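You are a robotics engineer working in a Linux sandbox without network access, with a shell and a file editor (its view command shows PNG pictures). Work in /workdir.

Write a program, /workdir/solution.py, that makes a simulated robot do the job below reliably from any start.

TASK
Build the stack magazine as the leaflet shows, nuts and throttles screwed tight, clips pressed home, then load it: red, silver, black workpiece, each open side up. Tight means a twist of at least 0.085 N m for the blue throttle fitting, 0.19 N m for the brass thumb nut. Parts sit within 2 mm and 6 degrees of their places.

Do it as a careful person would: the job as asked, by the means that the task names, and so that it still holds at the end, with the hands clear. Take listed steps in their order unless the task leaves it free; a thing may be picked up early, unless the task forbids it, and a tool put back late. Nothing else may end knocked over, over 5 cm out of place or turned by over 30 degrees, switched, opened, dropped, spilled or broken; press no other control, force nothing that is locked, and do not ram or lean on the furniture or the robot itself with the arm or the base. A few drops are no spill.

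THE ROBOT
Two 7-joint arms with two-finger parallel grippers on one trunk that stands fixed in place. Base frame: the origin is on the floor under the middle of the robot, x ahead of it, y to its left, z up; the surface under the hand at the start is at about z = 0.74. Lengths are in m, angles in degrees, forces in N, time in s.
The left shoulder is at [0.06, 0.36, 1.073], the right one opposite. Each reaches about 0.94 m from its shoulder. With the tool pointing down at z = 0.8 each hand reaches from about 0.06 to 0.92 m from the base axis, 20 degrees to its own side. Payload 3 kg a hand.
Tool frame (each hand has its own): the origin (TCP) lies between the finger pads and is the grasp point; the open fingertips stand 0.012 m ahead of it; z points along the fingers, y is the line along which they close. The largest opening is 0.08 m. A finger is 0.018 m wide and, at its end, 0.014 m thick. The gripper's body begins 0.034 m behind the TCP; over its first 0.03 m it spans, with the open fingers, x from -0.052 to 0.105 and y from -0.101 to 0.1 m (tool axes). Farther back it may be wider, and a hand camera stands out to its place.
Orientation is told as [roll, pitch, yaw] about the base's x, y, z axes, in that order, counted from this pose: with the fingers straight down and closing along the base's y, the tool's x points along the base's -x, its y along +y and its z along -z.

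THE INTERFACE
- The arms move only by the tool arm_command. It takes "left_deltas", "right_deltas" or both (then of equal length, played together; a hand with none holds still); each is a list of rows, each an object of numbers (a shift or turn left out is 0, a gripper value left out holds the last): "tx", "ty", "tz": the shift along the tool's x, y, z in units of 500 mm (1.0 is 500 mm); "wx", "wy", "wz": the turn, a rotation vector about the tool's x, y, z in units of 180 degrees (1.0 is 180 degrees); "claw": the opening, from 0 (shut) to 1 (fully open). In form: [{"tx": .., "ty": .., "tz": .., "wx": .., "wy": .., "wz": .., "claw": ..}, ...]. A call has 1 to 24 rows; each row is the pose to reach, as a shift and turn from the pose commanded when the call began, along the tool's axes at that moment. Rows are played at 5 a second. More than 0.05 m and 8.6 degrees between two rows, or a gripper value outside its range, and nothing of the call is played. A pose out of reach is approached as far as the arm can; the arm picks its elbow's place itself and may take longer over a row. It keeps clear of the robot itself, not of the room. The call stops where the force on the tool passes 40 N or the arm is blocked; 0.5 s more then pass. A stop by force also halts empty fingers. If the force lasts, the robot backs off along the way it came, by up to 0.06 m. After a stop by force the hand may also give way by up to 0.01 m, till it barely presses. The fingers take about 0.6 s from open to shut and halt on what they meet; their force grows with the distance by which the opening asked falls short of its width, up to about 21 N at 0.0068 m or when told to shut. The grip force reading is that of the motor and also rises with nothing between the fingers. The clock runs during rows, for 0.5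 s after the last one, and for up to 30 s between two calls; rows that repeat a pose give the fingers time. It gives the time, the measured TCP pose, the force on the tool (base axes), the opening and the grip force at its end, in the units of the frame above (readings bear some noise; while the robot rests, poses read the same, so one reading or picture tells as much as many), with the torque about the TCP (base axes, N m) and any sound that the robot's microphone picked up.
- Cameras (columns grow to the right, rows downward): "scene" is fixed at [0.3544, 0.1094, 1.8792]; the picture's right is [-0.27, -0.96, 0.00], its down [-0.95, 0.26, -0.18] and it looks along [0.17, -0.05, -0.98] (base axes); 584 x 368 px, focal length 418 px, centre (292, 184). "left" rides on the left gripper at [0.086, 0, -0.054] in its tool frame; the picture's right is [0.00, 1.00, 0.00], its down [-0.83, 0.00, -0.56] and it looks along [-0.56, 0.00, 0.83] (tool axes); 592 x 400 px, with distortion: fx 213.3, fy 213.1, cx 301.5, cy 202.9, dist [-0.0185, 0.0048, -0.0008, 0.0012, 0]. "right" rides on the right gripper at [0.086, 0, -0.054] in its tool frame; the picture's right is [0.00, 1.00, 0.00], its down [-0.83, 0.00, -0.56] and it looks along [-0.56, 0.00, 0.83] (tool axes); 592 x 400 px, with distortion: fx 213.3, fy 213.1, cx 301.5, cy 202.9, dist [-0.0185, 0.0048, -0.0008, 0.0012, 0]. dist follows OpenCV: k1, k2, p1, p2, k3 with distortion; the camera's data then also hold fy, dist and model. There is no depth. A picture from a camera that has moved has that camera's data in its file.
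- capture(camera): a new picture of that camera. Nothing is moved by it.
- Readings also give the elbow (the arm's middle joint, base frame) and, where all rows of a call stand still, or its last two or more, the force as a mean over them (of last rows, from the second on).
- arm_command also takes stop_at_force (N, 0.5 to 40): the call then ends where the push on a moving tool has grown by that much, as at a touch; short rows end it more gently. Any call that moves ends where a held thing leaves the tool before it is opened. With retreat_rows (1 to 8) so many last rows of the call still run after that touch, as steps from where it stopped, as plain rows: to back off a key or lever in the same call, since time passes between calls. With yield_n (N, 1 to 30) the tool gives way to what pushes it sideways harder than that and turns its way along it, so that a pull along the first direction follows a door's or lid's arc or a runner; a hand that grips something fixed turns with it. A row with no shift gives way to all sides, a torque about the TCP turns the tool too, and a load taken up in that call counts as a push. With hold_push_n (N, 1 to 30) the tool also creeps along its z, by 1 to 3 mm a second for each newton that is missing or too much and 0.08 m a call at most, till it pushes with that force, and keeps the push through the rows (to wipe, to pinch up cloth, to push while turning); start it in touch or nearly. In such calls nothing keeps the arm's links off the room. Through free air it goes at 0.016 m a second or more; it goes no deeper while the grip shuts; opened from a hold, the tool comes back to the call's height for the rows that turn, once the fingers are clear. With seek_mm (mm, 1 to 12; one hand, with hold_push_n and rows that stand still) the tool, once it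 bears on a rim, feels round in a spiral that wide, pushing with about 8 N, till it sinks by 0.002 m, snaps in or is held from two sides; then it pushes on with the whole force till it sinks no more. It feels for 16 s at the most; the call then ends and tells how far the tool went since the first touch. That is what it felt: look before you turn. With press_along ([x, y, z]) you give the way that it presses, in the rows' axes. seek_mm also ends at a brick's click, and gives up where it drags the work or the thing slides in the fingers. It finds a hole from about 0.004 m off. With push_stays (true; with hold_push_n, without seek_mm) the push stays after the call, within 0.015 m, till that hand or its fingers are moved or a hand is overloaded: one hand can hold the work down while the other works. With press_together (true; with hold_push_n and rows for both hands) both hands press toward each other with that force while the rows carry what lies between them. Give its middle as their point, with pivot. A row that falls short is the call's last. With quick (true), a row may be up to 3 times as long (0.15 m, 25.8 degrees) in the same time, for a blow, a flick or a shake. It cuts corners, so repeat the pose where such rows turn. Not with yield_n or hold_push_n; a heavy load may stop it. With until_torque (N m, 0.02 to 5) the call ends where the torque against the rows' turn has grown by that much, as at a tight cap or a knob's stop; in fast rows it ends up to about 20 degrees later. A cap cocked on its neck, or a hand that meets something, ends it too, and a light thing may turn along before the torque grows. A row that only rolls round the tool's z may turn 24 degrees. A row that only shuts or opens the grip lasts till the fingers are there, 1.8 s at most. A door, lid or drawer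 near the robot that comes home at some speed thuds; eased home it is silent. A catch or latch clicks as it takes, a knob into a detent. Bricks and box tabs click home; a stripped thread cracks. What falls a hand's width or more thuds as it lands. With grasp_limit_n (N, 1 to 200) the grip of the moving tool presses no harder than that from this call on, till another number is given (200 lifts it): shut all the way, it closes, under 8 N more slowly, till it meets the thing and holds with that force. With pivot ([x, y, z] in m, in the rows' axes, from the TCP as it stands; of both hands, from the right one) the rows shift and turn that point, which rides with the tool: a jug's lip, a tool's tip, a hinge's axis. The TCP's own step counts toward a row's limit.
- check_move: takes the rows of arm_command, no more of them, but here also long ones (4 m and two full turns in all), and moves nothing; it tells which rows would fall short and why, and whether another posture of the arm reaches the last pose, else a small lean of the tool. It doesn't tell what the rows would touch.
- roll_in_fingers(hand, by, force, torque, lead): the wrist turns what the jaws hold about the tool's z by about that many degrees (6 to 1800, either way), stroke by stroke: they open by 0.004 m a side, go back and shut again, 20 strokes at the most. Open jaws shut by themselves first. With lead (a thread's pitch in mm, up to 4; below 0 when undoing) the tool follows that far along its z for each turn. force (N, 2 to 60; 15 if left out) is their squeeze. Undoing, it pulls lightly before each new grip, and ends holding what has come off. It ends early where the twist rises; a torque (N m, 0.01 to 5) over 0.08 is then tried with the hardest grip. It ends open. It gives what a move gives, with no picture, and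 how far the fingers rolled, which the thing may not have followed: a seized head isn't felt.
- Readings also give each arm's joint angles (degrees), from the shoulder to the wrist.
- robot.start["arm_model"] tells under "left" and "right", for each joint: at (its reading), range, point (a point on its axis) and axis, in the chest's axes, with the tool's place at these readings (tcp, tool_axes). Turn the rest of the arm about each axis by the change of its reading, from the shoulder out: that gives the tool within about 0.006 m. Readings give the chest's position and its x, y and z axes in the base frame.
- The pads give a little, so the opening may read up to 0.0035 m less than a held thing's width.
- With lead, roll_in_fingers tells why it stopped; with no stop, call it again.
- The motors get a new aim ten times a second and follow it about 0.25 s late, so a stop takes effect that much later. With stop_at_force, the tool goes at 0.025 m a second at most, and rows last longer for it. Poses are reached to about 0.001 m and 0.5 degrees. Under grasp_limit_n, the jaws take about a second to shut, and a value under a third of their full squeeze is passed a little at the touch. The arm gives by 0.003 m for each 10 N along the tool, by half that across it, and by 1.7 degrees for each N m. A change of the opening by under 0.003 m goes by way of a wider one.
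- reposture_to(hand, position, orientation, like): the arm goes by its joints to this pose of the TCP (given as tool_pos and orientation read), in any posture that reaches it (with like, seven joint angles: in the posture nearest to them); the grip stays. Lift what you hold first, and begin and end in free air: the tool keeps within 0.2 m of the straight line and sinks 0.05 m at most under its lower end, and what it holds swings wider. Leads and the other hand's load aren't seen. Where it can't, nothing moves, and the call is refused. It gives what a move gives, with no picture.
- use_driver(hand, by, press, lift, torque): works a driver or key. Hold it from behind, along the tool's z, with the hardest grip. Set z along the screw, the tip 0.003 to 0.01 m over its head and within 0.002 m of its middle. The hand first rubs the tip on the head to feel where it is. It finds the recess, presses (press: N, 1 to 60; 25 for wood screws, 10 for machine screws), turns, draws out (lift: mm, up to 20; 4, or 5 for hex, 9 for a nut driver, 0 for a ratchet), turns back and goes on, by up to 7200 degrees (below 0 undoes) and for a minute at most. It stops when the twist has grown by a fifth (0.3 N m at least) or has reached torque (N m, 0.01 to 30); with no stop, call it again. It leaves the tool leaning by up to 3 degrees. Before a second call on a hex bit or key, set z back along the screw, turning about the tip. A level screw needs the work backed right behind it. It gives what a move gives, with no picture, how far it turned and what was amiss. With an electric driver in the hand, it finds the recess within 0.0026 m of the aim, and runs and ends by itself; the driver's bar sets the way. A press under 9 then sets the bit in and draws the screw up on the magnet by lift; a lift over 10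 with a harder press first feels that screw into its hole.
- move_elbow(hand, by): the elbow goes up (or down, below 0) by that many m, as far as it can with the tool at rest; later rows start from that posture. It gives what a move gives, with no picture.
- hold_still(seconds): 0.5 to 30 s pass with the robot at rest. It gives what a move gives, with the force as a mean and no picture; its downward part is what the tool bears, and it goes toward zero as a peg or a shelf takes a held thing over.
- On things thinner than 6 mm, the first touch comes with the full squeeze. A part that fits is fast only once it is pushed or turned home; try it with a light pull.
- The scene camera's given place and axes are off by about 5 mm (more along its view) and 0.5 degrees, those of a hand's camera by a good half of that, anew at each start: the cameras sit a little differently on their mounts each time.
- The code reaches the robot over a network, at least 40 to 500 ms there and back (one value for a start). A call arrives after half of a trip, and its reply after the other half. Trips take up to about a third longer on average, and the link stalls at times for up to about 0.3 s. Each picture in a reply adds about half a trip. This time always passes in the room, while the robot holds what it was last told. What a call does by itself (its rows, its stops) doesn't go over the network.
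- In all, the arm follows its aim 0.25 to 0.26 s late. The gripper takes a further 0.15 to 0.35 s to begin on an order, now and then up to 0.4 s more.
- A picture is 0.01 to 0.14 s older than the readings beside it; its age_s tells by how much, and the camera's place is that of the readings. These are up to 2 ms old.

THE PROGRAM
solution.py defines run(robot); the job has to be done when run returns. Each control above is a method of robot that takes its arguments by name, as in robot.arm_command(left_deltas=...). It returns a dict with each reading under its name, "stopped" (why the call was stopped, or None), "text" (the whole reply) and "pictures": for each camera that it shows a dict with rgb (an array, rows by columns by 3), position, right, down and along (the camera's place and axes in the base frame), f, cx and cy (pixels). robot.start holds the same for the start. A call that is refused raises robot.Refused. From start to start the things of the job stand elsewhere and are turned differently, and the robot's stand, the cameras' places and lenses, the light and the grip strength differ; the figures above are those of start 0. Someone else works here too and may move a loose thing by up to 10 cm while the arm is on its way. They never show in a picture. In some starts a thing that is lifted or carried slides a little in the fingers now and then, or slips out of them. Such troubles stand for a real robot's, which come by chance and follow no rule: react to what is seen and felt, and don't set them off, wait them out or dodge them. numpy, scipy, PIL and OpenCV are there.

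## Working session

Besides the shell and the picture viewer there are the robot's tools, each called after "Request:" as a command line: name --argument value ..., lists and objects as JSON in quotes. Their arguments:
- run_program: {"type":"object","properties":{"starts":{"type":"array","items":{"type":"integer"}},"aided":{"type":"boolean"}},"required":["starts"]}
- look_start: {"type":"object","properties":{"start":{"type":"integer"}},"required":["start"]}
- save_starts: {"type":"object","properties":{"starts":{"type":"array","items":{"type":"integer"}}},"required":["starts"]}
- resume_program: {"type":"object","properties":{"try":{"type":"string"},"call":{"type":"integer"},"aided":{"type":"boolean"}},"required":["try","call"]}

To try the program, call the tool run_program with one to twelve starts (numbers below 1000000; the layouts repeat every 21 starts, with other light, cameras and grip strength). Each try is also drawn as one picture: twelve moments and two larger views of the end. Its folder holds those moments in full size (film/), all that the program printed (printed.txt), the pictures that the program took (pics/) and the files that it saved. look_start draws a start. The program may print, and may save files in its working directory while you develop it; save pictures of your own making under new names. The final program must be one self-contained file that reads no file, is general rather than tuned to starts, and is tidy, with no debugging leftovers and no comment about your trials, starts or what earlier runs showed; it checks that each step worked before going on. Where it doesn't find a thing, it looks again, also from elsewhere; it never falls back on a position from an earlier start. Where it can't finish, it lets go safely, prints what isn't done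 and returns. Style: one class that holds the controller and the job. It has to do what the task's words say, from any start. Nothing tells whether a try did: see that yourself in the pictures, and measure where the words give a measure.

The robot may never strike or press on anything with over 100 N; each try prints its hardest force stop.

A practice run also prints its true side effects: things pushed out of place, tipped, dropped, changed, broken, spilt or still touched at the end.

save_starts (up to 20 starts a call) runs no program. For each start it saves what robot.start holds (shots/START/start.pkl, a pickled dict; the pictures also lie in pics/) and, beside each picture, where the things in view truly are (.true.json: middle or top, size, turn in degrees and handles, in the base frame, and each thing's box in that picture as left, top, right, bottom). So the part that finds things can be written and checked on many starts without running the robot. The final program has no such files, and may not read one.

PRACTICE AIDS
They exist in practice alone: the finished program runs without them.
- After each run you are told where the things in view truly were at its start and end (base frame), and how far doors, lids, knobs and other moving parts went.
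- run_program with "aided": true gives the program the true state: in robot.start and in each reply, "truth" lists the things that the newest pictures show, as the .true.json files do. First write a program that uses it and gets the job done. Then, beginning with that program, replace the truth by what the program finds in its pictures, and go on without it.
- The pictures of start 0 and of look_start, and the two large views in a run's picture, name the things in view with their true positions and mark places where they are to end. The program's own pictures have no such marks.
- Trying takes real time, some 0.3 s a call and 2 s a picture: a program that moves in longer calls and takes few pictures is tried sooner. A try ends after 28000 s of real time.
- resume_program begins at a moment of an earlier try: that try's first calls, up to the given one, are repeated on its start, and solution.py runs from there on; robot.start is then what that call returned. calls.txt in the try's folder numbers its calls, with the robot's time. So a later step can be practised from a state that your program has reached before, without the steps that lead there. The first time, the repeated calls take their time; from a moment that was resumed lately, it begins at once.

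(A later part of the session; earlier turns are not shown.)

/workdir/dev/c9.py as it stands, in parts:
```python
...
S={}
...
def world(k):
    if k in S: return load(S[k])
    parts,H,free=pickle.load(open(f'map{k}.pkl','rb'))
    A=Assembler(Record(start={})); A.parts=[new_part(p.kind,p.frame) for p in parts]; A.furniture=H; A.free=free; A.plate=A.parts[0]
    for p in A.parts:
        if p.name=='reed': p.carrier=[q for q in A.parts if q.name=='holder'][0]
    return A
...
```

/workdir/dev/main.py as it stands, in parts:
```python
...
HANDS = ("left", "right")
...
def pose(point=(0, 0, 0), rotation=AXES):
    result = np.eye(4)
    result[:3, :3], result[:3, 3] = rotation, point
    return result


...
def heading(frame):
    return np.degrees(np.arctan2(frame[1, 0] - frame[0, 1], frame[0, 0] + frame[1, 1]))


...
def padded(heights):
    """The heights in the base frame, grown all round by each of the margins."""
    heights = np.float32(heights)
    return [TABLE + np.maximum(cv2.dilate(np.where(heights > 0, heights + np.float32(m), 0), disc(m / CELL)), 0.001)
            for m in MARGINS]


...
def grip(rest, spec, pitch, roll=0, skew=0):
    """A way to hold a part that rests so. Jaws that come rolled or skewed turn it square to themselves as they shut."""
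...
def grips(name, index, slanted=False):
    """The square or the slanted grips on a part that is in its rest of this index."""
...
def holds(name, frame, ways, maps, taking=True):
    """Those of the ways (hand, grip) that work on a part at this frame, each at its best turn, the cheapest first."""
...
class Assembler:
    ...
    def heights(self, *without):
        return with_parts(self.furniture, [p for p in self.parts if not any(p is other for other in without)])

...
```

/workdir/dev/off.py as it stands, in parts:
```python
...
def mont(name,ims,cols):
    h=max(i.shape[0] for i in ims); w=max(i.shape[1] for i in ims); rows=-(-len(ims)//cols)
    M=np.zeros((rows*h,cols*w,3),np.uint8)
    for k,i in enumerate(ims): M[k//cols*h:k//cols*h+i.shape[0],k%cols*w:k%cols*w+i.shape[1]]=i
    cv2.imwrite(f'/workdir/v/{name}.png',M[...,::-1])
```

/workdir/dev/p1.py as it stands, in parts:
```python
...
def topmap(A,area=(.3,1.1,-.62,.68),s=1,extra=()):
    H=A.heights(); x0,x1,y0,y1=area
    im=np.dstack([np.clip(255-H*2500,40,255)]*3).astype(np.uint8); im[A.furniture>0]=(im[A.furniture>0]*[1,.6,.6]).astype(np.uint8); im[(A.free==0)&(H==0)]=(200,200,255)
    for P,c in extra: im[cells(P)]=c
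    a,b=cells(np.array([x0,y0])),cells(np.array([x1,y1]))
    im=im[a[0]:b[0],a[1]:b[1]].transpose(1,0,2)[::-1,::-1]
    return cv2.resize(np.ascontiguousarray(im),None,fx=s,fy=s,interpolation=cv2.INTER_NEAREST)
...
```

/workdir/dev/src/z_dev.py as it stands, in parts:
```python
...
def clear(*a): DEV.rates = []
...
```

```bash
cd /workdir/dev; sed -n 371,720p src/d_job.py; cat src/z_dev.py
```

```text
        """How to take a loose part out of the way that keeps the hand from this one or from its place."""
        def apart(other):
            return min(distance(other.frame, part.frame), distance(other.frame, self.target(step)) + 0.05)

        near = [other for other in self.loose() if other is not part and not other.carrier and apart(other) < 0.22]
        plans = []
        for other in sorted(near, key=apart)[:4]:
            after = self.plan(part, step, other)
            plan = after and self.plan_aside(other, part)
            if plan:
                plan.cost += after.cost
                plans.append(plan)
        return cheapest(plans)

    def loose(self):
        return [part for part in self.parts if KINDS[part.name].grips and not part.lost]

    def lies_on_plate(self, part):
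        points = apply(inv(self.plate.frame) @ part.frame, skin(part.shape, 0.01))
        return np.any(np.all(np.abs(points[:, :2]) < (0.176, 0.044), 1))

    def next_move(self, step):
        """The best way to get on with the step; what has fallen on the plate comes first."""
        plan = cheapest(self.plan(part, step) if part.name == step.name else self.plan_aside(part, self.plate)
                        for part in self.loose() if self.lies_on_plate(part))
        if plan:
            return plan
        spares = [part for part in self.loose() if part.name == step.name]
        plan = cheapest(self.plan(part, step) for part in spares)
        if not plan or (plan.cost > AWKWARD and upright(plan.part.frame)):
            plan = cheapest([plan, *(self.plan_clearing(part, step) for part in spares)])
        if not plan:
            raise RuntimeError(f"no hand can get at the {step.name}" if spares else f"no {step.name} is to be seen")
        return plan

    # ------------------------------------------------------------ handling

    def pick(self, part, hold):
        """Grips the part and lifts it; False if a close look or the fingers tell that it lies otherwise than planned."""
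        hand, grip = hold.hand, hold.grip
        planned = part.frame @ hold.spin @ grip.approach
        self.approach(hand, raised(planned, 0.06))
        view = self.look(hand)
        if not self.recognise(part, view) or not self.check_neighbours(part, view):
            return False
        spin = min(spins(part.name), key=lambda spin: angle(inv(planned) @ part.frame @ spin @ grip.approach))
        goal = part.frame @ spin @ grip.approach
        if angle(inv(planned) @ goal) > 12 or distance(planned, goal) > 0.012:
            return False
        self.move(hand, raised(goal, 0.03), gap=grip.gap, stop_at_force=10)
        if self.move(hand, raised(goal, 0.007), 0.005, stop_at_force=6):
            self.move(hand, goal, 0.003, stop_at_force=6)
        if (self.tool(hand) - goal)[2, 3] < 0.003:
            self.set_gap(hand, 0)
        width = self.gap(hand) + 0.001
        if not -0.004 - 0.004 * (not upright(part.frame)) < width - grip.width < 0.004:
            self.set_gap(hand, grip.gap)
            self.lift(hand, 0.06)
            return False
        square = angle(inv(grip.approach) @ grip.pose) < 1
        part.held = inv(self.tool(hand)) @ part.frame @ spin if square else inv(grip.pose)
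        part.held[1, 3] = inv(grip.pose)[1, 3]
        part.hand, part.width, part.carrier, part.misses, self.load = hand, width, None, [], part
        self.lift(hand, 0.025, 0.01)
        return True

    def measure_held(self, view):
        """Finds how the held part sits in the fingers, where it may have slid or swung."""
        part, trials = self.load, []
        for slide in SLIDES:
            guess = view.tool @ slide @ part.held
            trials.append(rate(part, guess, [view], (2, 0.3, 1.5, 1, 3, 1), self.others(part), view.tool))
            trials[-1].merit += 0.08 * (len(trials) == 1)
        part.frame = max(trials, key=lambda trial: trial.merit).frame
        part.held = inv(view.tool) @ part.frame

    def best_spin(self, frame):
        """The turn of the held part at this frame that suits the arm best."""
        part = self.load
        maps, points = padded(self.heights(part)), hand_points(round(part.width + 0.008, 3))
        tools = [(spin, frame @ spin @ inv(part.held)) for spin in spins(part.name)]
        return min(tools, key=lambda item: (pose_cost(part.hand, item[1], points, maps), stretch(part.hand, item[1])
                                            + abs(wrist_turn(part.hand, item[1])) / 1000))[0]

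    def release(self):
        part, self.load = self.load, None
        part.frame = self.tool(part.hand) @ part.held
        self.set_gap(part.hand, part.width + 0.008)
        self.withdraw(part.hand)

    def withdraw(self, hand):
        self.lift(hand, 0.03, 0.008)
        self.lift(hand, 0.03, gap=0.08)

    def put_down(self, spot):
        part, hand = self.load, self.load.hand
        spot = spot @ self.best_spin(spot)
        self.travel(hand, raised(spot @ inv(part.held), 0.025))
        self.measure_held(self.look(hand))
        goal = spot @ inv(part.held)
        room = apply(goal, hand_points(round(part.width, 3)))[:, 2].min() - TABLE - 0.001
        if self.move(hand, raised(goal, 0.006), 0.005, stop_at_force=5):
            self.move(hand, raised(goal, -min(room, 0.005)), 0.002, stop_at_force=3)
        self.release()
        part.frame = shift(*(part.frame - spot)[:2, 3], TABLE - bounds(part.shape, spot)[0][2]) @ spot

    def let_go(self):
        """Sets a part that is still in the hand down on a free spot."""
        part = self.load
        if part:
            self.lift(part.hand, KINDS[part.name].entry + 0.01, 0.01)
            grip = Record(pose=inv(part.held), gap=round(part.width + 0.008, 3), cost=0)
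            rest = rests(part.name)[rest_of(part.name, self.tool(part.hand) @ part.held)]
            plan = self.plan_relay(part, [Record(hand=part.hand, grip=grip, cost=0)], rest)
            if not plan:
                raise RuntimeError(f"there is no room to set the {part.name} down")
            self.put_down(plan.spot)

    def draw_plate_near(self):
        """Pulls the bare plate toward the robot by a stud, as long as a hand would be cramped at one of its places."""
        for _ in range(2):
            maps = padded(with_parts(self.furniture, [self.plate]))
            if self.done or all(any(place.cost < CRAMPED for place in self.places(step, maps)) for step in LEAFLET):
                return
            stud = self.plate.frame @ shift(*STUD)
            ways = [grip(np.eye(4), (0, 19, yaw, 12, 0), pitch) for yaw, pitch in product(range(0, 360, 45), PITCHES)]
            for hold in holds("plate", stud, product(HANDS, ways), padded(self.heights()))[:1]:
                hand, goal = hold.hand, stud @ hold.grip.pose
                self.approach(hand, raised(goal, 0.06))
                self.move(hand, goal, 0.005, gap=hold.grip.gap, stop_at_force=6)
                self.set_gap(hand, 0)
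                self.move(hand, shift(-0.022) @ self.tool(hand), 0.003, stop_at_force=25)
                self.plate.frame = shift(*(self.tool(hand) - goal)[:2, 3]) @ self.plate.frame
                self.set_gap(hand, hold.grip.gap)
                self.withdraw(hand)
                self.plate.lost = True
                self.find_lost()

    def fetch(self, step):
        """Gets a part for this step into a hand, in a grip that will do at its place."""
        for _ in range(12):
            self.find_lost()
            plan = self.next_move(step)
            if self.pick(plan.part, plan.hold):
                if plan.spot is None:
                    return plan.part
                self.put_down(plan.spot)
        raise RuntimeError(f"the {step.name} could not be picked up")

    # ------------------------------------------------------------ the job

    def exact_target(self, step, view):
        """The step's target, moved along with the part that it lies on, as the view shows that one."""
        if not step.base:
            return self.target(step)
        base = next(done for done in self.done if done.name == step.base)
        rest = Record(shape=assembly([done for done in self.done if done is not base and not done.fall]), frame=self.plate.frame)
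        frame = self.plate.frame @ base.seat
        trial = rate(new_part(base.name, frame), frame, [view], (1, 1, 0, 0, 0, 0.5), [rest, self.load])
        return (trial.frame @ inv(frame) if trial.support > 0.35 else np.eye(4)) @ self.target(step)

    def line_up(self, step):
        """Brings the held part just over its place and returns the tool's pose at which it would be there."""
        part, hand, entry = self.load, self.load.hand, KINDS[step.name].entry
        for _ in range(4):
            spin = self.best_spin(self.target(step))
            above = raised(self.target(step) @ spin @ inv(part.held), entry + 0.02)
            if distance(above, self.tool(hand)) < 0.01 and angle(inv(above) @ self.tool(hand)) < 10:
                self.move(hand, above, 0.008)
            else:
                self.travel(hand, above)
            view = self.look(hand)
            self.measure_held(view)
            if self.track_plate(view):
                goal = self.exact_target(step, view) @ spin @ inv(part.held)
                if distance(goal, above) < 0.006 and angle(inv(goal) @ above) < 4:
                    self.move(hand, raised(goal, entry + 0.009), 0.004)
                    self.move(hand, raised(goal, entry + 0.003), 0.002)
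                    return goal
        raise RuntimeError(f"the {step.name} could not be lined up")

    def insert(self, step):
        """Lowers the held part into its place by feel and lets it go there."""
        hand, kind = self.load.hand, KINDS[step.name]

        def short():
            return (self.tool(hand) - goal)[2, 3]

        def snapped():
            return kind.clips and self.clips_home > clips_before

        for _ in range(3):
            goal, clips_before = raised(self.line_up(step), kind.thread), self.clips_home
            self.move(hand, raised(goal, 0 if step.fall else -0.005), 0.003, stop_at_force=5)
            for _ in range(2):
                if short() > 0.002 and not snapped():
                    self.play({hand: [self.tool(hand)] * 3}, hold_push_n=6 if step.fall else 10, seek_mm=3,
                              press_along=(-self.tool(hand)[2, :3]).tolist())
            if kind.clips and not snapped() and short() < kind.entry - 0.002:
                self.lift(hand, -short() - 0.008, 0.003, stop_at_force=18)
            if snapped() or short() < (0.002 if kind.clips or kind.thread else kind.entry - 0.003):
                if step.name == "pusher" and short() < 0.002:
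                    self.centre(step)
                return self.release()
            self.lift(hand, kind.entry + 0.005 - short(), 0.006)
        raise RuntimeError(f"the {step.name} would not go in")

    def centre(self, step):
        """Shifts a held part that has play in its place to the middle of it."""
        part, hand = self.load, self.load.hand
        self.lift(hand, 0.005, 0.003)
        view = self.look(hand)
        self.measure_held(view)
        self.track_plate(view)
        goal = self.target(step) @ inv(part.held)
        self.move(hand, raised(goal, 0.002), 0.002, stop_at_force=5)
        self.move(hand, raised(goal, -0.003), 0.002, stop_at_force=4)

    def secure_clips(self):
        """If a clip has popped, presses the clipped parts down with shut fingers until it has snapped home again."""
        clipped = [step for step in self.done if KINDS[step.name].clips]
        for step in clipped:
            if self.clips_home >= len(clipped):
                break
            frame = self.plate.frame @ step.seat
            top = top_view(SHAPES[step.name], np.eye(4), np.zeros((1, 1, 2)))[1].item() / MM
            pushes = [grip(np.eye(4), (0, top + 4, yaw, 0, 0), pitch) for yaw, pitch in product((0, 90, 180, 270), PITCHES)]
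            for hold in holds(step.name, frame, product(HANDS, pushes), padded(self.heights()))[:1]:
                goal = frame @ hold.spin @ hold.grip.pose
                self.approach(hold.hand, raised(goal, 0.04))
                self.move(hold.hand, raised(goal, 0.008), 0.008, gap=0, stop_at_force=6)
                self.move(hold.hand, raised(goal, -0.01), 0.002, stop_at_force=12)
                self.withdraw(hold.hand)
        self.clips_home = len(clipped)

    def straddle(self, part, hand, height):
        """Brings the open fingers down round a nut or a throttle; returns how much higher they stay if they must lean."""
        point = np.r_[part.frame[:2, 3], height]
        outward = np.cross(point - shoulder(hand), UP)
        leans = [np.radians(degrees) * outward / norm(outward) for degrees in range(15)]
        lean = next((lean for lean in leans if stretch(hand, tool_at(point, lean, 0)) < 0.708), leans[-1])
        goal = raised(tool_at(point, lean, middle_yaw(hand, point)), 0.02 * norm(lean))
        self.approach(hand, raised(goal, 0.03))
        self.move(hand, raised(goal, 0.012), 0.005, gap=(KINDS[part.name].grips[0][3] + 14) * MM, stop_at_force=6)
        self.move(hand, goal, 0.003, stop_at_force=6)
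        return goal[2, 3] - height

    def screw(self, part, step):
        """Turns a nut or a throttle on its thread until the twist has twice reached its torque; returns the hand."""
        kind, hand, seat = KINDS[part.name], nearer_hand(part.frame[:3, 3]), self.target(step)[2, 3]
        self.secure_clips()
        stops, spare = 0, self.straddle(part, hand, seat + kind.turn_at + kind.thread / 2)
        for _ in range(int(kind.thread / (2 * LEAD * MM)) + 6):
            height = seat + kind.turn_at + max(part.frame[2, 3] - seat, 0) / 2 + spare
            for _ in range(2):
                if abs(height - self.tool(hand)[2, 3]) > 0.0006:
                    self.lift(hand, height - self.tool(hand)[2, 3], 0.002, stop_at_force=6)
            start, clips_before = self.tool(hand), self.clips_home
            reply = self.call("roll_in_fingers", hand=hand, by=720, force=60, torque=kind.torque, lead=LEAD)
            drift, told = shift(*(self.tool(hand) - start)[:2, 3]), reply["stopped"] or ""
            self.plate.frame = drift @ self.plate.frame
            part.frame = raised(drift @ part.frame, -float(reply.get("fingers rolled", 0)) / 360 * LEAD * MM)
            slip = re.search(r"at about ([\d.]+) N m", told)
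            stops += "torque asked for" in told or bool(slip and float(slip[1]) >= 0.9 * kind.torque)
            amiss = told and not slip and "torque asked for" not in told
            if stops == 2 or amiss or self.clips_home < clips_before:
                break
        self.set_gap(hand, (kind.grips[0][3] + 14) * MM)
        self.withdraw(hand)
        if stops < 2:
            raise RuntimeError(f"the {part.name} did not come tight")
        return hand

    def inspect(self, part, step, hand, highest=0.0):
        """Checks with the camera that the part sits at its place, or at most this much over it."""
        view = self.look_down(hand, self.target(step)[:3, 3] + 0.114 * UP) if step.fall else self.look(hand)
        self.track_plate(view)
        seat, others = self.plate.frame @ step.seat, [] if step.fall else self.others(part)
        trials = [rate(part, raised(seat, rise), [view], (1.5, 1.5, 2, 1.5, 1.5, 2), others)
                  for rise in (highest, 0, 0.004, 0.008)]
        best = max(trials, key=lambda trial: trial.merit + 0.1 * (trial is trials[0]))
        part.lost = best.colour < 0.3 or (best.support < 0.4 and not step.fall)
        if part.lost:
            raise RuntimeError(f"the {part.name} did not stay in its place")
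        part.frame = best.frame
        off = max(distance(best.frame, seat), best.frame[2, 3] - seat[2, 3] - highest)
        if best.support > 0.35 and off > (0.012 if step.fall else 0.0025):
            raise RuntimeError(f"the {part.name} does not sit home")

    def in_place(self, step):
        """A part that already sits in the step's place, or on its thread there, after an earlier attempt."""
        point, thread = self.target(step)[:3, 3], KINDS[step.name].thread
        for part in self.parts:
            if part.name == step.name and distance(part.frame, self.target(step)) < 0.03:
                hand = nearer_hand(point)
                self.look_from(hand, point + UP * (0.09 + thread), middle_yaw(hand, point))
                with suppress(RuntimeError):
                    self.inspect(part, step, hand, thread)
                    return part
        return None

    def mount(self, step):
        part, thread = self.in_place(step), KINDS[step.name].thread
        if not part:
            part = self.fetch(step)
            self.insert(step)
            self.inspect(part, step, part.hand, thread)
        if thread:
            self.inspect(part, step, self.screw(part, step))
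        self.parts = [other for other in self.parts if other is not part]
        self.done.append(step)
        self.plate.shape = assembly([done for done in self.done if not done.fall])

    def persist(self, task, *arguments):
        """Does a task, and after a mishap puts down what is held and tries again."""
        for attempts_left in reversed(range(ATTEMPTS)):
            try:
                self.let_go()
                return task(*arguments)
            except (RuntimeError, self.robot.Refused):
                if not attempts_left:
                    raise

    def run(self):
        try:
            self.persist(self.survey)
            self.persist(self.draw_plate_near)
            for step in LEAFLET[len(self.done):]:
                self.persist(self.mount, step)
                self.persist(self.secure_clips)
            print("The magazine is built and loaded.")
        except (RuntimeError, self.robot.Refused) as trouble:
            print(f"Stopped: {trouble}. Not done: {', '.join(step.name for step in LEAFLET[len(self.done):])}.")
        for hand in HANDS:
            with suppress(RuntimeError, self.robot.Refused):
                self.persist(self.park, hand)


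def run(robot):
    Assembler(robot).run()


# ======== development harness (not part of the final program)
import pickle, zlib, base64, time as _time, traceback, sys as _sys
np.set_printoptions(suppress=True, linewidth=200, precision=1)
DEV = Record(n=0, views=[], truth={}, last={}, log=open('log.txt', 'w'), job=open('job.txt', 'w'), t=0, cap=2400, A=None, rates=[])
def say(*a):
    print(f'[{DEV.n}]', *a, file=DEV.log, flush=True)
def job(*a):
    say('##', *a); print(f'[{DEV.n}]', *a, file=DEV.job, flush=True)
def mm(T): return untwist(T) * [1e3, 1e3, 1e3, 57.296, 57.296, 57.296]
class Proxy:
    def __init__(s, r): s._r = r; s.start = r.start; s.Refused = r.Refused
    def __getattr__(s, name):
        def f(**k):
            DEV.n += 1
            if DEV.t > DEV.cap: raise SystemError('time cap')
            try: r = getattr(s._r, name)(**k)
            except s.Refused as e:
                job('!REFUSED', name, str(e)[:200]); raise
            DEV.t = r.get('time', DEV.t)
            for t in r.get('truth', []) or []: DEV.truth.setdefault(t['name'], []).append((DEV.n, t['centre'], t.get('yaw'), t.get('tilt')))
            if name not in ('capture',):
                h = k.get('hand') or ('left' if 'left_deltas' in k else 'right')
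                opts = {a: b for a, b in k.items() if 'deltas' not in a and a not in ('press_along', 'hand')}
                rows = k.get(h + '_deltas', [])
                if rows and 'claw' in rows[0]: opts['gap'] = round(rows[0]['claw'] * 80, 1)
                known = ('time', 'chest', 'stops so far') + tuple(x + y for x in HANDS for y in ('_', ' joints allow'))
                extra = [l for l in r['text'].split('\n') if l.strip() and not l.startswith(known)]
                if h + '_tool_pos' in r:
                    say(f"{r['time']:.0f}s", name[:4], h[0], len(rows), opts or '', 'at', np.array(r[h + '_tool_pos']) * 1e3, np.array(r[h + '_orientation']), 'F', r[h + '_ft_force'], 'M', r[h+'_moment'], 'gap', round(r[h + '_finger_gap'] * 1e3, 1), r[h + '_finger_force'], *extra, '| q', [round(x) for x in r[h + '_joint angles']] if len(rows) > 5 or extra else '')
                else: say(name, r['text'])
                st = r.get('stopped') or ''
                if name == 'roll_in_fingers': job('  roll', r.get('fingers rolled'), r.get('strokes'), np.array(r[h + '_tool_pos']) * 1e3, st[:70], r.get('heard', ''))
                elif 'seek_mm' in k: job('  seek', [v for a, v in r.items() if 'went' in a], st.split(': ', 1)[-1][:60], r.get('heard', ''))
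                elif name == 'reposture_to': job('  !reposture', h)
                elif st and 'as much as was asked' not in st: job('  !stop', st[:120], r.get('heard', ''))
                elif any('out of reach' in l for l in extra): job('  !reach', [l[-110:] for l in extra if 'out of reach' in l])
                elif r.get('heard'): job('  heard', r['heard'])
            return r
        return f
def wrap_method(name, before=None, after=None):
    old = getattr(Assembler, name)
    def new(self, *a, **k):
        if before: before(self, *a)
        try: r = old(self, *a, **k)
        except RuntimeError as e:
            if not getattr(e, 'told', 0): e.told = 1; job('!!', name, e)
            raise
        if after: after(self, r, *a)
        return r
    setattr(Assembler, name, new)
def _looked(self, v, hand):
    v.n = DEV.n
    DEV.views.append(dict(n=DEV.n, hand=hand, tool=v.tool, gap=v.gap, intr=(v.fx, v.fy, v.cx, v.cy, v.dist), parts=[(p.name, p.frame.copy()) for p in self.parts], done=len(self.done), png=cv2.imencode('.png', np.uint8(np.clip(v.image + .5, 0, 255)))[1]))
def where(F): return f'{F[:3, 3] * 1e3} {heading(F):.0f}' + (f' tilt {np.degrees(np.arccos(min(F[2, 2], 1))):.0f}' if F[2, 2] < .9995 else '')
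_rate = rate
def rate(part, guess, views, slack, others, pivot=None):
    t = _rate(part, guess, views, slack, others, pivot); t.guess = guess; t.by = _sys._getframe(1).f_code.co_name
    DEV.rates.append(t); return t
def rated(tag, name, by=None):
    T = [t for t in DEV.rates if t.name == name and (by is None or t.by in by)]
    if T:
        t = max(T, key=lambda t: t.merit); d = mm(inv(T[0].guess) @ t.frame)
        job(f'  {tag} {name} s{t.support:.2f} c{t.colour:.2f}', (f'#{[q is t for q in T].index(True)}' if t is not T[0] else ''), 'd', d)
def clear(*a): DEV.rates = []
def _planned(self, p, step):
    g = p.hold.grip; rel = angle(inv(g.pose) @ g.approach)
    job(f'  plan {p.part.name} {where(p.part.frame)} {p.hold.hand[0]} lean {np.degrees(norm(lean_of(p.part.frame @ p.hold.spin @ g.pose))):.0f} x {g.pose[0, 3] * 1e3:.0f} slant {rel:.0f} cost {p.cost:.0f}', '' if p.spot is None else '-> ' + where(p.spot))
def _surveyed(self, r):
    job('survey', 'lost:', [p.name for p in self.parts if p.lost], 'plate', where(self.plate.frame))
def _enlisted(self, p, name, views):
    t = max([t for t in DEV.rates if t.frame is p.frame] or DEV.rates[:1], key=lambda t: t.merit)
    (job if t.merit + t.score < SURE else say)(f'  enlist {name} {where(p.frame)} m{t.score:.2f} s{t.support:.2f} c{t.colour:.2f}')
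def _mount(self, step):
    job(f'== {len(self.done)} {step.name} t={DEV.t:.0f}'); checkpoint(self)
def _located(self, r, part):
    T = sorted([t for t in DEV.rates if t.name == part.name], key=lambda t: -t.merit - t.score)[:3]
    job('  !located' if not part.lost else '  !NOT located', part.name, where(part.frame), [f'{where(t.frame)} m{t.score:.2f} s{t.support:.2f} c{t.colour:.2f}' for t in T])
def _neigh(self, r, part, view):
    if not r: job('  !neighbours gone', [p.name for p in self.parts if p.lost])
def _picked(self, r, part, hold):
    job('  picked' if r else '  !not picked', f'gap {self.gap(hold.hand) * 1e3:.1f}')
def _lined(self, goal, step): DEV.goal = goal
def _release(self):
    if getattr(DEV, 'goal', None) is not None: job('  release off', (self.tool(self.load.hand) - DEV.goal)[:3, 3] * 1e3)
    DEV.goal = None
wrap_method('look', None, _looked)
wrap_method('survey', None, _surveyed)
wrap_method('enlist', clear, _enlisted)
wrap_method('next_move', None, _planned)
wrap_method('locate', clear, _located)
wrap_method('recognise', clear, lambda s, r, p, v: rated('see' if r else '!unseen', p.name))
wrap_method('check_neighbours', None, _neigh)
wrap_method('measure_held', clear, lambda s, r, v: rated('held', s.load.name))
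wrap_method('track_plate', clear, lambda s, r, v: rated('plate' if r else '!plate', 'plate'))
wrap_method('exact_target', clear, lambda s, r, st, v: rated('base', st.base))
wrap_method('pick', None, _picked)
wrap_method('line_up', None, _lined)
wrap_method('release', _release)
_inspect = Assembler.inspect
def inspect(self, part, *a):
    try: return _inspect(self, part, *a)
    finally: rated('inspect', part.name, ('inspect', '<listcomp>'))
Assembler.inspect = inspect
for _n in ('mount',): wrap_method(_n, _mount)
for _n in ('call', 'travel', 'insert', 'screw', 'fetch', 'let_go', 'secure_clips'): wrap_method(_n)
def checkpoint(self):
    state = {k: v for k, v in self.__dict__.items() if k not in ('robot', 'readings')}
    open(f'ck_{DEV.n}.pkz', 'wb').write(zlib.compress(pickle.dumps(state)))
def devrun(robot, body):
    A = DEV.A = Assembler(Proxy(robot))
    if STATE:
        A.__dict__.update(pickle.loads(zlib.decompress(base64.b85decode(STATE)))); DEV.n = CALL0
        for p in A.parts: p.__dict__.setdefault('confirmed', False)
        Assembler.survey = lambda self: None
    t0 = _time.time()
    try: body(A)
    except Exception: job('!!!CRASH', traceback.format_exc()); print(traceback.format_exc()[-120:])
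    finally:
        pickle.dump(dict(views=DEV.views, truth=DEV.truth, mounts=A.mounts, tones=A.tones), open('dev.pkl', 'wb'))
        job('end', len(A.done), 'sim', A.readings['time'], 'real', round(_time.time() - t0))
```

```bash
cd /workdir/dev; cat e7.py; cat c9.py; cat p1.py; cat ed.py; cat mk.py; cat e0.py; ls; ls ../runs
```

```text
def tr(tag, name='gold guide rail'):
    job(tag, [t[1:] for t in DEV.truth[name][-2:]])
def body(A):
    part = [p for p in A.parts if p.name == 'rail'][0]
    def drag(x, y, tip, pull, push, pitches=(40, 50)):
        spot = part.frame @ shift(x, y, 0)
        spot = shift(*spot[:3, 3]) @ turn('z', heading(part.frame))
        maps = padded(A.heights(part))
        ways = [grip(np.eye(4), (0, tip, yaw, 0, 0), pitch) for yaw, pitch in product(range(0, 360, 15), pitches)]
        for w in ways: w.gap = 0.0
        found = holds('plate', spot, product(HANDS, ways), maps)
        hold = found[0]; hand = hold.hand
        goal = spot @ hold.grip.pose
        pts = apply(goal, finger_points(0.0)); low = pts[pts[:, 2] < pts[:, 2].min() + 1e-4].mean(0)
        goal = shift(*(spot[:3, 3] - low)[:2]) @ goal
        job('drag', hand, hold.cost, 'stretch', stretch(hand, goal), goal[:3, 2] * 100, goal[:3, 3] * 1e3)
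        A.approach(hand, raised(goal, 0.05))
        A.move(hand, raised(goal, 0.015), gap=0, stop_at_force=6)
        A.move(hand, raised(goal, -0.003 if push else 0), 0.002, stop_at_force=2)
        A.look(hand); tr('before')
        end = shift(*pull) @ A.tool(hand)
        if push: A.move(hand, end, 0.004, hold_push_n=push, press_along=(-A.tool(hand)[2, :3]).tolist())
        else: A.move(hand, end, 0.004, stop_at_force=8)
        A.look(hand); tr('dragged')
        A.lift(hand, 0.05, 0.01); A.look(hand); tr('after')
        t = [t for t in DEV.truth['gold guide rail'][-2:] if t[1][2] < .76][0]
        part.frame = shift(t[1][0], t[1][1], TABLE) @ turn('z', t[2])
    for x, pull, tip in ((0.055, 0.03, 19), (0.0, 0.02, 19)):
        s = 1 if part.frame[0, 0] < 0 else -1
        far = 1 if part.frame[0, 1] > 0 else -1
        drag(s * x, far * 0.02, tip, -far * pull * part.frame[:3, 1] * 1.2, 0, (40, 50))
"""planner dry run: c9.py plain K.. | c9.py drop SEED N"""
from p1 import *
import glob,copy
S={}
for f in sorted(glob.glob('../runs/0[12]*_start*/ck_32.pkz')): S[int(f.split('start')[1].split('/')[0])%21]=f[8:]
def world(k):
    if k in S: return load(S[k])
    parts,H,free=pickle.load(open(f'map{k}.pkl','rb'))
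    A=Assembler(Record(start={})); A.parts=[new_part(p.kind,p.frame) for p in parts]; A.furniture=H; A.free=free; A.plate=A.parts[0]
    for p in A.parts:
        if p.name=='reed': p.carrier=[q for q in A.parts if q.name=='holder'][0]
    return A
def desc(pl):
    g=pl.hold.grip; rel=untwist(inv(g.pose)@g.approach); T=pl.part.frame@pl.hold.spin@g.pose
    return f'{pl.hold.hand[0]}{np.degrees(norm(lean_of(T))):.0f}'+(f'x{g.pose[0,3]*1e3:.0f}' if abs(g.pose[0,3])>.02 else '')+(f'S{np.degrees(norm(rel[3:])):.0f}' if norm(rel[3:])>.01 else '')+f'({pl.cost:.0f})'
def dostep(A,st):
    o='';n=0
    if all(p.cost>CRAMPED for p in A.places(st,padded(with_parts(A.furniture,[A.plate])))): A.plate.frame=shift(-.025)@A.plate.frame; o+='DRAW '
    for _ in range(7):
        try: pl=A.next_move(st)
        except RuntimeError: o+='NONE'; pl=Record(part=[p for p in A.parts if p.name==st.name][0]); break
        o+=(pl.part.name if pl.part.name!=st.name else '')+desc(pl)
        if pl.spot is None: break
        pl.part.frame=pl.spot; pl.part.carrier=None; o+=f'>{rest_of(pl.part.name,pl.spot) or ""} '
    else: o+='LOOP'
    finish(A,st,pl.part); return o
def finish(A,st,part):
    A.parts=[p for p in A.parts if p is not part]; A.done.append(st); A.plate.shape=assembly([d for d in A.done if not d.fall])
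if __name__=='__main__':
  if sys.argv[1]=='plain':
    for k in map(int,sys.argv[2:]):
        A=world(k); t0=time.time(); out=[st.name[:4]+':'+dostep(A,st) for st in LEAFLET]
        print(k,round(time.time()-t0),' '.join(o for o in out if '>' in o or 'NONE' in o or 'DRAW' in o or 'S' in o),flush=True)
  else:
    for seed in range(int(sys.argv[2]),int(sys.argv[3])):
        R=np.random.default_rng(seed); k=R.integers(20); A=world(k); i=R.integers(18)
        if k==15: A.plate.frame=shift(-.025)@A.plate.frame
        for st in LEAFLET[:i]: finish(A,st,[p for p in A.parts if p.name==st.name][0])
        st=LEAFLET[i]; part=[p for p in A.parts if p.name==st.name][-1]
        A.parts=[p for p in A.parts if p is part or p.name!=st.name]
        H=A.heights(part); home=part.frame; idx=R.integers(len(rests(st.name)))
        if st.name in('rail','cylinder','pusher','bridge') and size(st.name,rests(st.name)[idx])[2]>45: idx=0
        for _ in range(200):
            a=R.uniform(0,1)**2; xy=home[:2,3]*(1-a)+a*A.target(st)[:2,3]+R.normal(0,.02,2)
            F=shift(*xy,TABLE)@turn('z',heading(home)+R.normal(0,25) if size(st.name,np.eye(4))[0]>90 else R.uniform(0,360))@rests(st.name)[idx]
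            P=apply(F,skin(part.shape,.004)); h=H[cells(P)]
            if h.max()==0 and A.free[cells(P)].all(): break
            if h.max()<.015 and (h>0).mean()>.6: F=raised(F,h.max()); break
        part.frame=F; part.carrier=None; t0=time.time(); o=dostep(A,st)
        print(seed,'L',k,st.name,'rest',idx,np.round(F[:3,3]*1e3),o,f'{time.time()-t0:.0f}s',flush=True)
from off import *
import glob
def topmap(A,area=(.3,1.1,-.62,.68),s=1,extra=()):
    H=A.heights(); x0,x1,y0,y1=area
    im=np.dstack([np.clip(255-H*2500,40,255)]*3).astype(np.uint8); im[A.furniture>0]=(im[A.furniture>0]*[1,.6,.6]).astype(np.uint8); im[(A.free==0)&(H==0)]=(200,200,255)
    for P,c in extra: im[cells(P)]=c
    a,b=cells(np.array([x0,y0])),cells(np.array([x1,y1]))
    im=im[a[0]:b[0],a[1]:b[1]].transpose(1,0,2)[::-1,::-1]
    return cv2.resize(np.ascontiguousarray(im),None,fx=s,fy=s,interpolation=cv2.INTER_NEAREST)
def load(path):
    A=Assembler(Record(start={})); A.__dict__.update(state(path)); return A
if __name__=='__main__':
    mont('m',[topmap(load(p)) for p in('019_start15/ck_50.pkz','019_start16/ck_64.pkz','019_start18/ck_32.pkz','019_start19/ck_51.pkz')],2)
def sub(p,old,new,cnt=1):
    s=open(p).read(); assert s.count(old)>=1,(p,old[:60]); open(p,'w').write(s.replace(old,new,cnt))
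def between(p,a,b,new):
    s=open(p).read(); i=s.index(a); j=s.index(b,i); open(p,'w').write(s[:i]+new+s[j:])
A,B,C,D,Z=(f'/workdir/dev/src/{f}.py' for f in('a_geom','b_see','c_plan','d_job','z_dev'))
"""mk.py [experiment.py [checkpoint.pkz]] -> ../solution.py ; no args: the clean program"""
import sys,base64,re
s=''.join(open(f'/workdir/dev/src/{f}.py').read() for f in('a_geom','b_see','c_plan','d_job'))
open('/workdir/dev/main.py','w').write(s)
if len(sys.argv)>1:
    s+=open('/workdir/dev/src/z_dev.py').read()
    s+='STATE=%r\nCALL0=%d\n'%((base64.b85encode(open(sys.argv[2],'rb').read()).decode(),int(re.findall(r'ck_(\d+)',sys.argv[2])[0])) if len(sys.argv)>2 else (None,0))
    s+=open(sys.argv[1]).read()+'\ndef run(robot): devrun(robot, body)\n'
open('/workdir/solution.py','w').write(s)
compile(s,'solution.py','exec')
def body(A): A.run()
base0.py
c1.py
c2.py
c3.py
c4.py
c5.py
c6.py
c7.py
c8.py
c9.py
cal1.pkl
cal10.pkl
cal11.pkl
cal12.pkl
cal2.pkl
cal3.pkl
cal4.pkl
cal5.pkl
cal6.pkl
cal7.pkl
cal8.pkl
cal9.pkl
col.pkl
d1.pkl
d2.pkl
d2.py
dims.py
e0.py
e1.py
e2.py
e3.py
e4.py
e5.py
e6.py
e7.py
e8.py
ed.py
hist.py
j.sh
k1.py
lg.sh
main.py
map1.pkl
map10.pkl
map11.pkl
map12.pkl
map2.pkl
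map3.pkl
map4.pkl
map5.pkl
map6.pkl
map7.pkl
map8.pkl
map9.pkl
mk.py
mont.py
o1
o2
off.py
old
p1.py
p2.py
p3.py
p4.py
p5.py
p6.py
src
sv.py
t1.py
t2.py
t3.py
tk.py
truth.pkl
vis0.py
002_start0
003_start0
004_start0
005_start0
006_start1
006_start10
006_start11
006_start12
006_start2
006_start3
006_start4
006_start5
006_start6
006_start7
006_start8
006_start9
007_start1
007_start10
008_start1
009_start1
010_start1
011_start1
012_start1
013_start1
014_start0
015_start0
016_start1
017_start0
017_start13
017_start14
018_start0
018_start10
018_start13
018_start3
018_start4
019_start10
019_start15
019_start16
019_start17
019_start18
019_start19
020_start23
020_start24
020_start26
020_start27
020_start29
020_start33
020_start36
020_start37
020_start39
020_start40
021_start44
021_start45
021_start47
021_start48
021_start50
021_start54
021_start57
021_start58
021_start60
021_start61
022_start61
023_start61
024_start54
```

```bash
cd /workdir/dev; cp -r src old/src_ctx7; export OMP_NUM_THREADS=1 OPENBLAS_NUM_THREADS=1; cat > t4.py <<'E'
import glob
from c9 import *
S.clear()
for f in sorted(glob.glob('../runs/0[12]*_start*/ck_*.pkz'),key=lambda f:(f.split('/')[2][:3],-int(f.split('ck_')[1][:-4]))):
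    k=int(f.split('start')[1].split('/')[0])%21
    if int(f.split('ck_')[1][:-4])<75 and f.split('/')[2][:3] in('017','018','019','020','021'): S[k]=f[8:]
print(S)
ims=[]
for k in (2,14,16,18,19,6):
    A=world(k); ims.append(topmap(A,area=(.4,1.1,-.62,.68)))
    for p in A.parts:
        if p.name=='rail':
            maps=padded(A.heights(p)); f=holds('rail',p.frame,product(HANDS,grips('rail',0)),maps)
            print(k,np.round(p.frame[:3,3]*1e3),round(heading(p.frame)),[(h.hand[0],round(h.cost),round(h.grip.pose[0,3]*1e3)) for h in f[:3]])
mont('m',ims,2)
E
python t4.py
```

```text
{13: '018_start13/ck_32.pkz', 14: '017_start14/ck_32.pkz', 0: '018_start0/ck_32.pkz', 10: '019_start10/ck_32.pkz', 3: '021_start45/ck_45.pkz', 4: '018_start4/ck_32.pkz', 16: '021_start58/ck_32.pkz', 17: '019_start17/ck_32.pkz', 19: '021_start61/ck_32.pkz', 15: '021_start57/ck_45.pkz', 18: '021_start60/ck_32.pkz', 6: '021_start48/ck_32.pkz', 12: '021_start54/ck_32.pkz', 5: '021_start47/ck_32.pkz', 2: '021_start44/ck_32.pkz', 8: '021_start50/ck_32.pkz'}
2 [695. 293. 740.] 2 [('l', 0, 0), ('l', 1, 0), ('l', 1, 0)]
2 [930. 198. 740.] 21 []
14 [716. 286. 740.] 95 [('l', 3, 25), ('l', 3, -25), ('l', 4, 25)]
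14 [910. 272. 740.] 130 [('l', 7, -25), ('l', 10, -45), ('l', 10, -45)]
16 [752. 228. 740.] 74 [('l', 0, 0), ('l', 1, 0), ('l', 1, 0)]
16 [910. 235. 740.] 174 [('l', 5, 0), ('l', 5, -25), ('l', 6, 0)]
18 [928. 252. 740.] 107 []
18 [799. 227. 740.] 83 [('l', 0, 0), ('l', 1, 0), ('l', 1, 0)]
19 [641. 427. 740.] 169 [('l', 0, 0), ('l', 1, 0), ('l', 1, 0)]
19 [942. 332. 740.] 106 []
6 [812. 311. 740.] 95 [('l', 0, 0), ('l', 1, 0), ('l', 1, 0)]
6 [656. 233. 740.] 23 [('l', 0, 0), ('l', 1, 0), ('l', 1, 0)]
```

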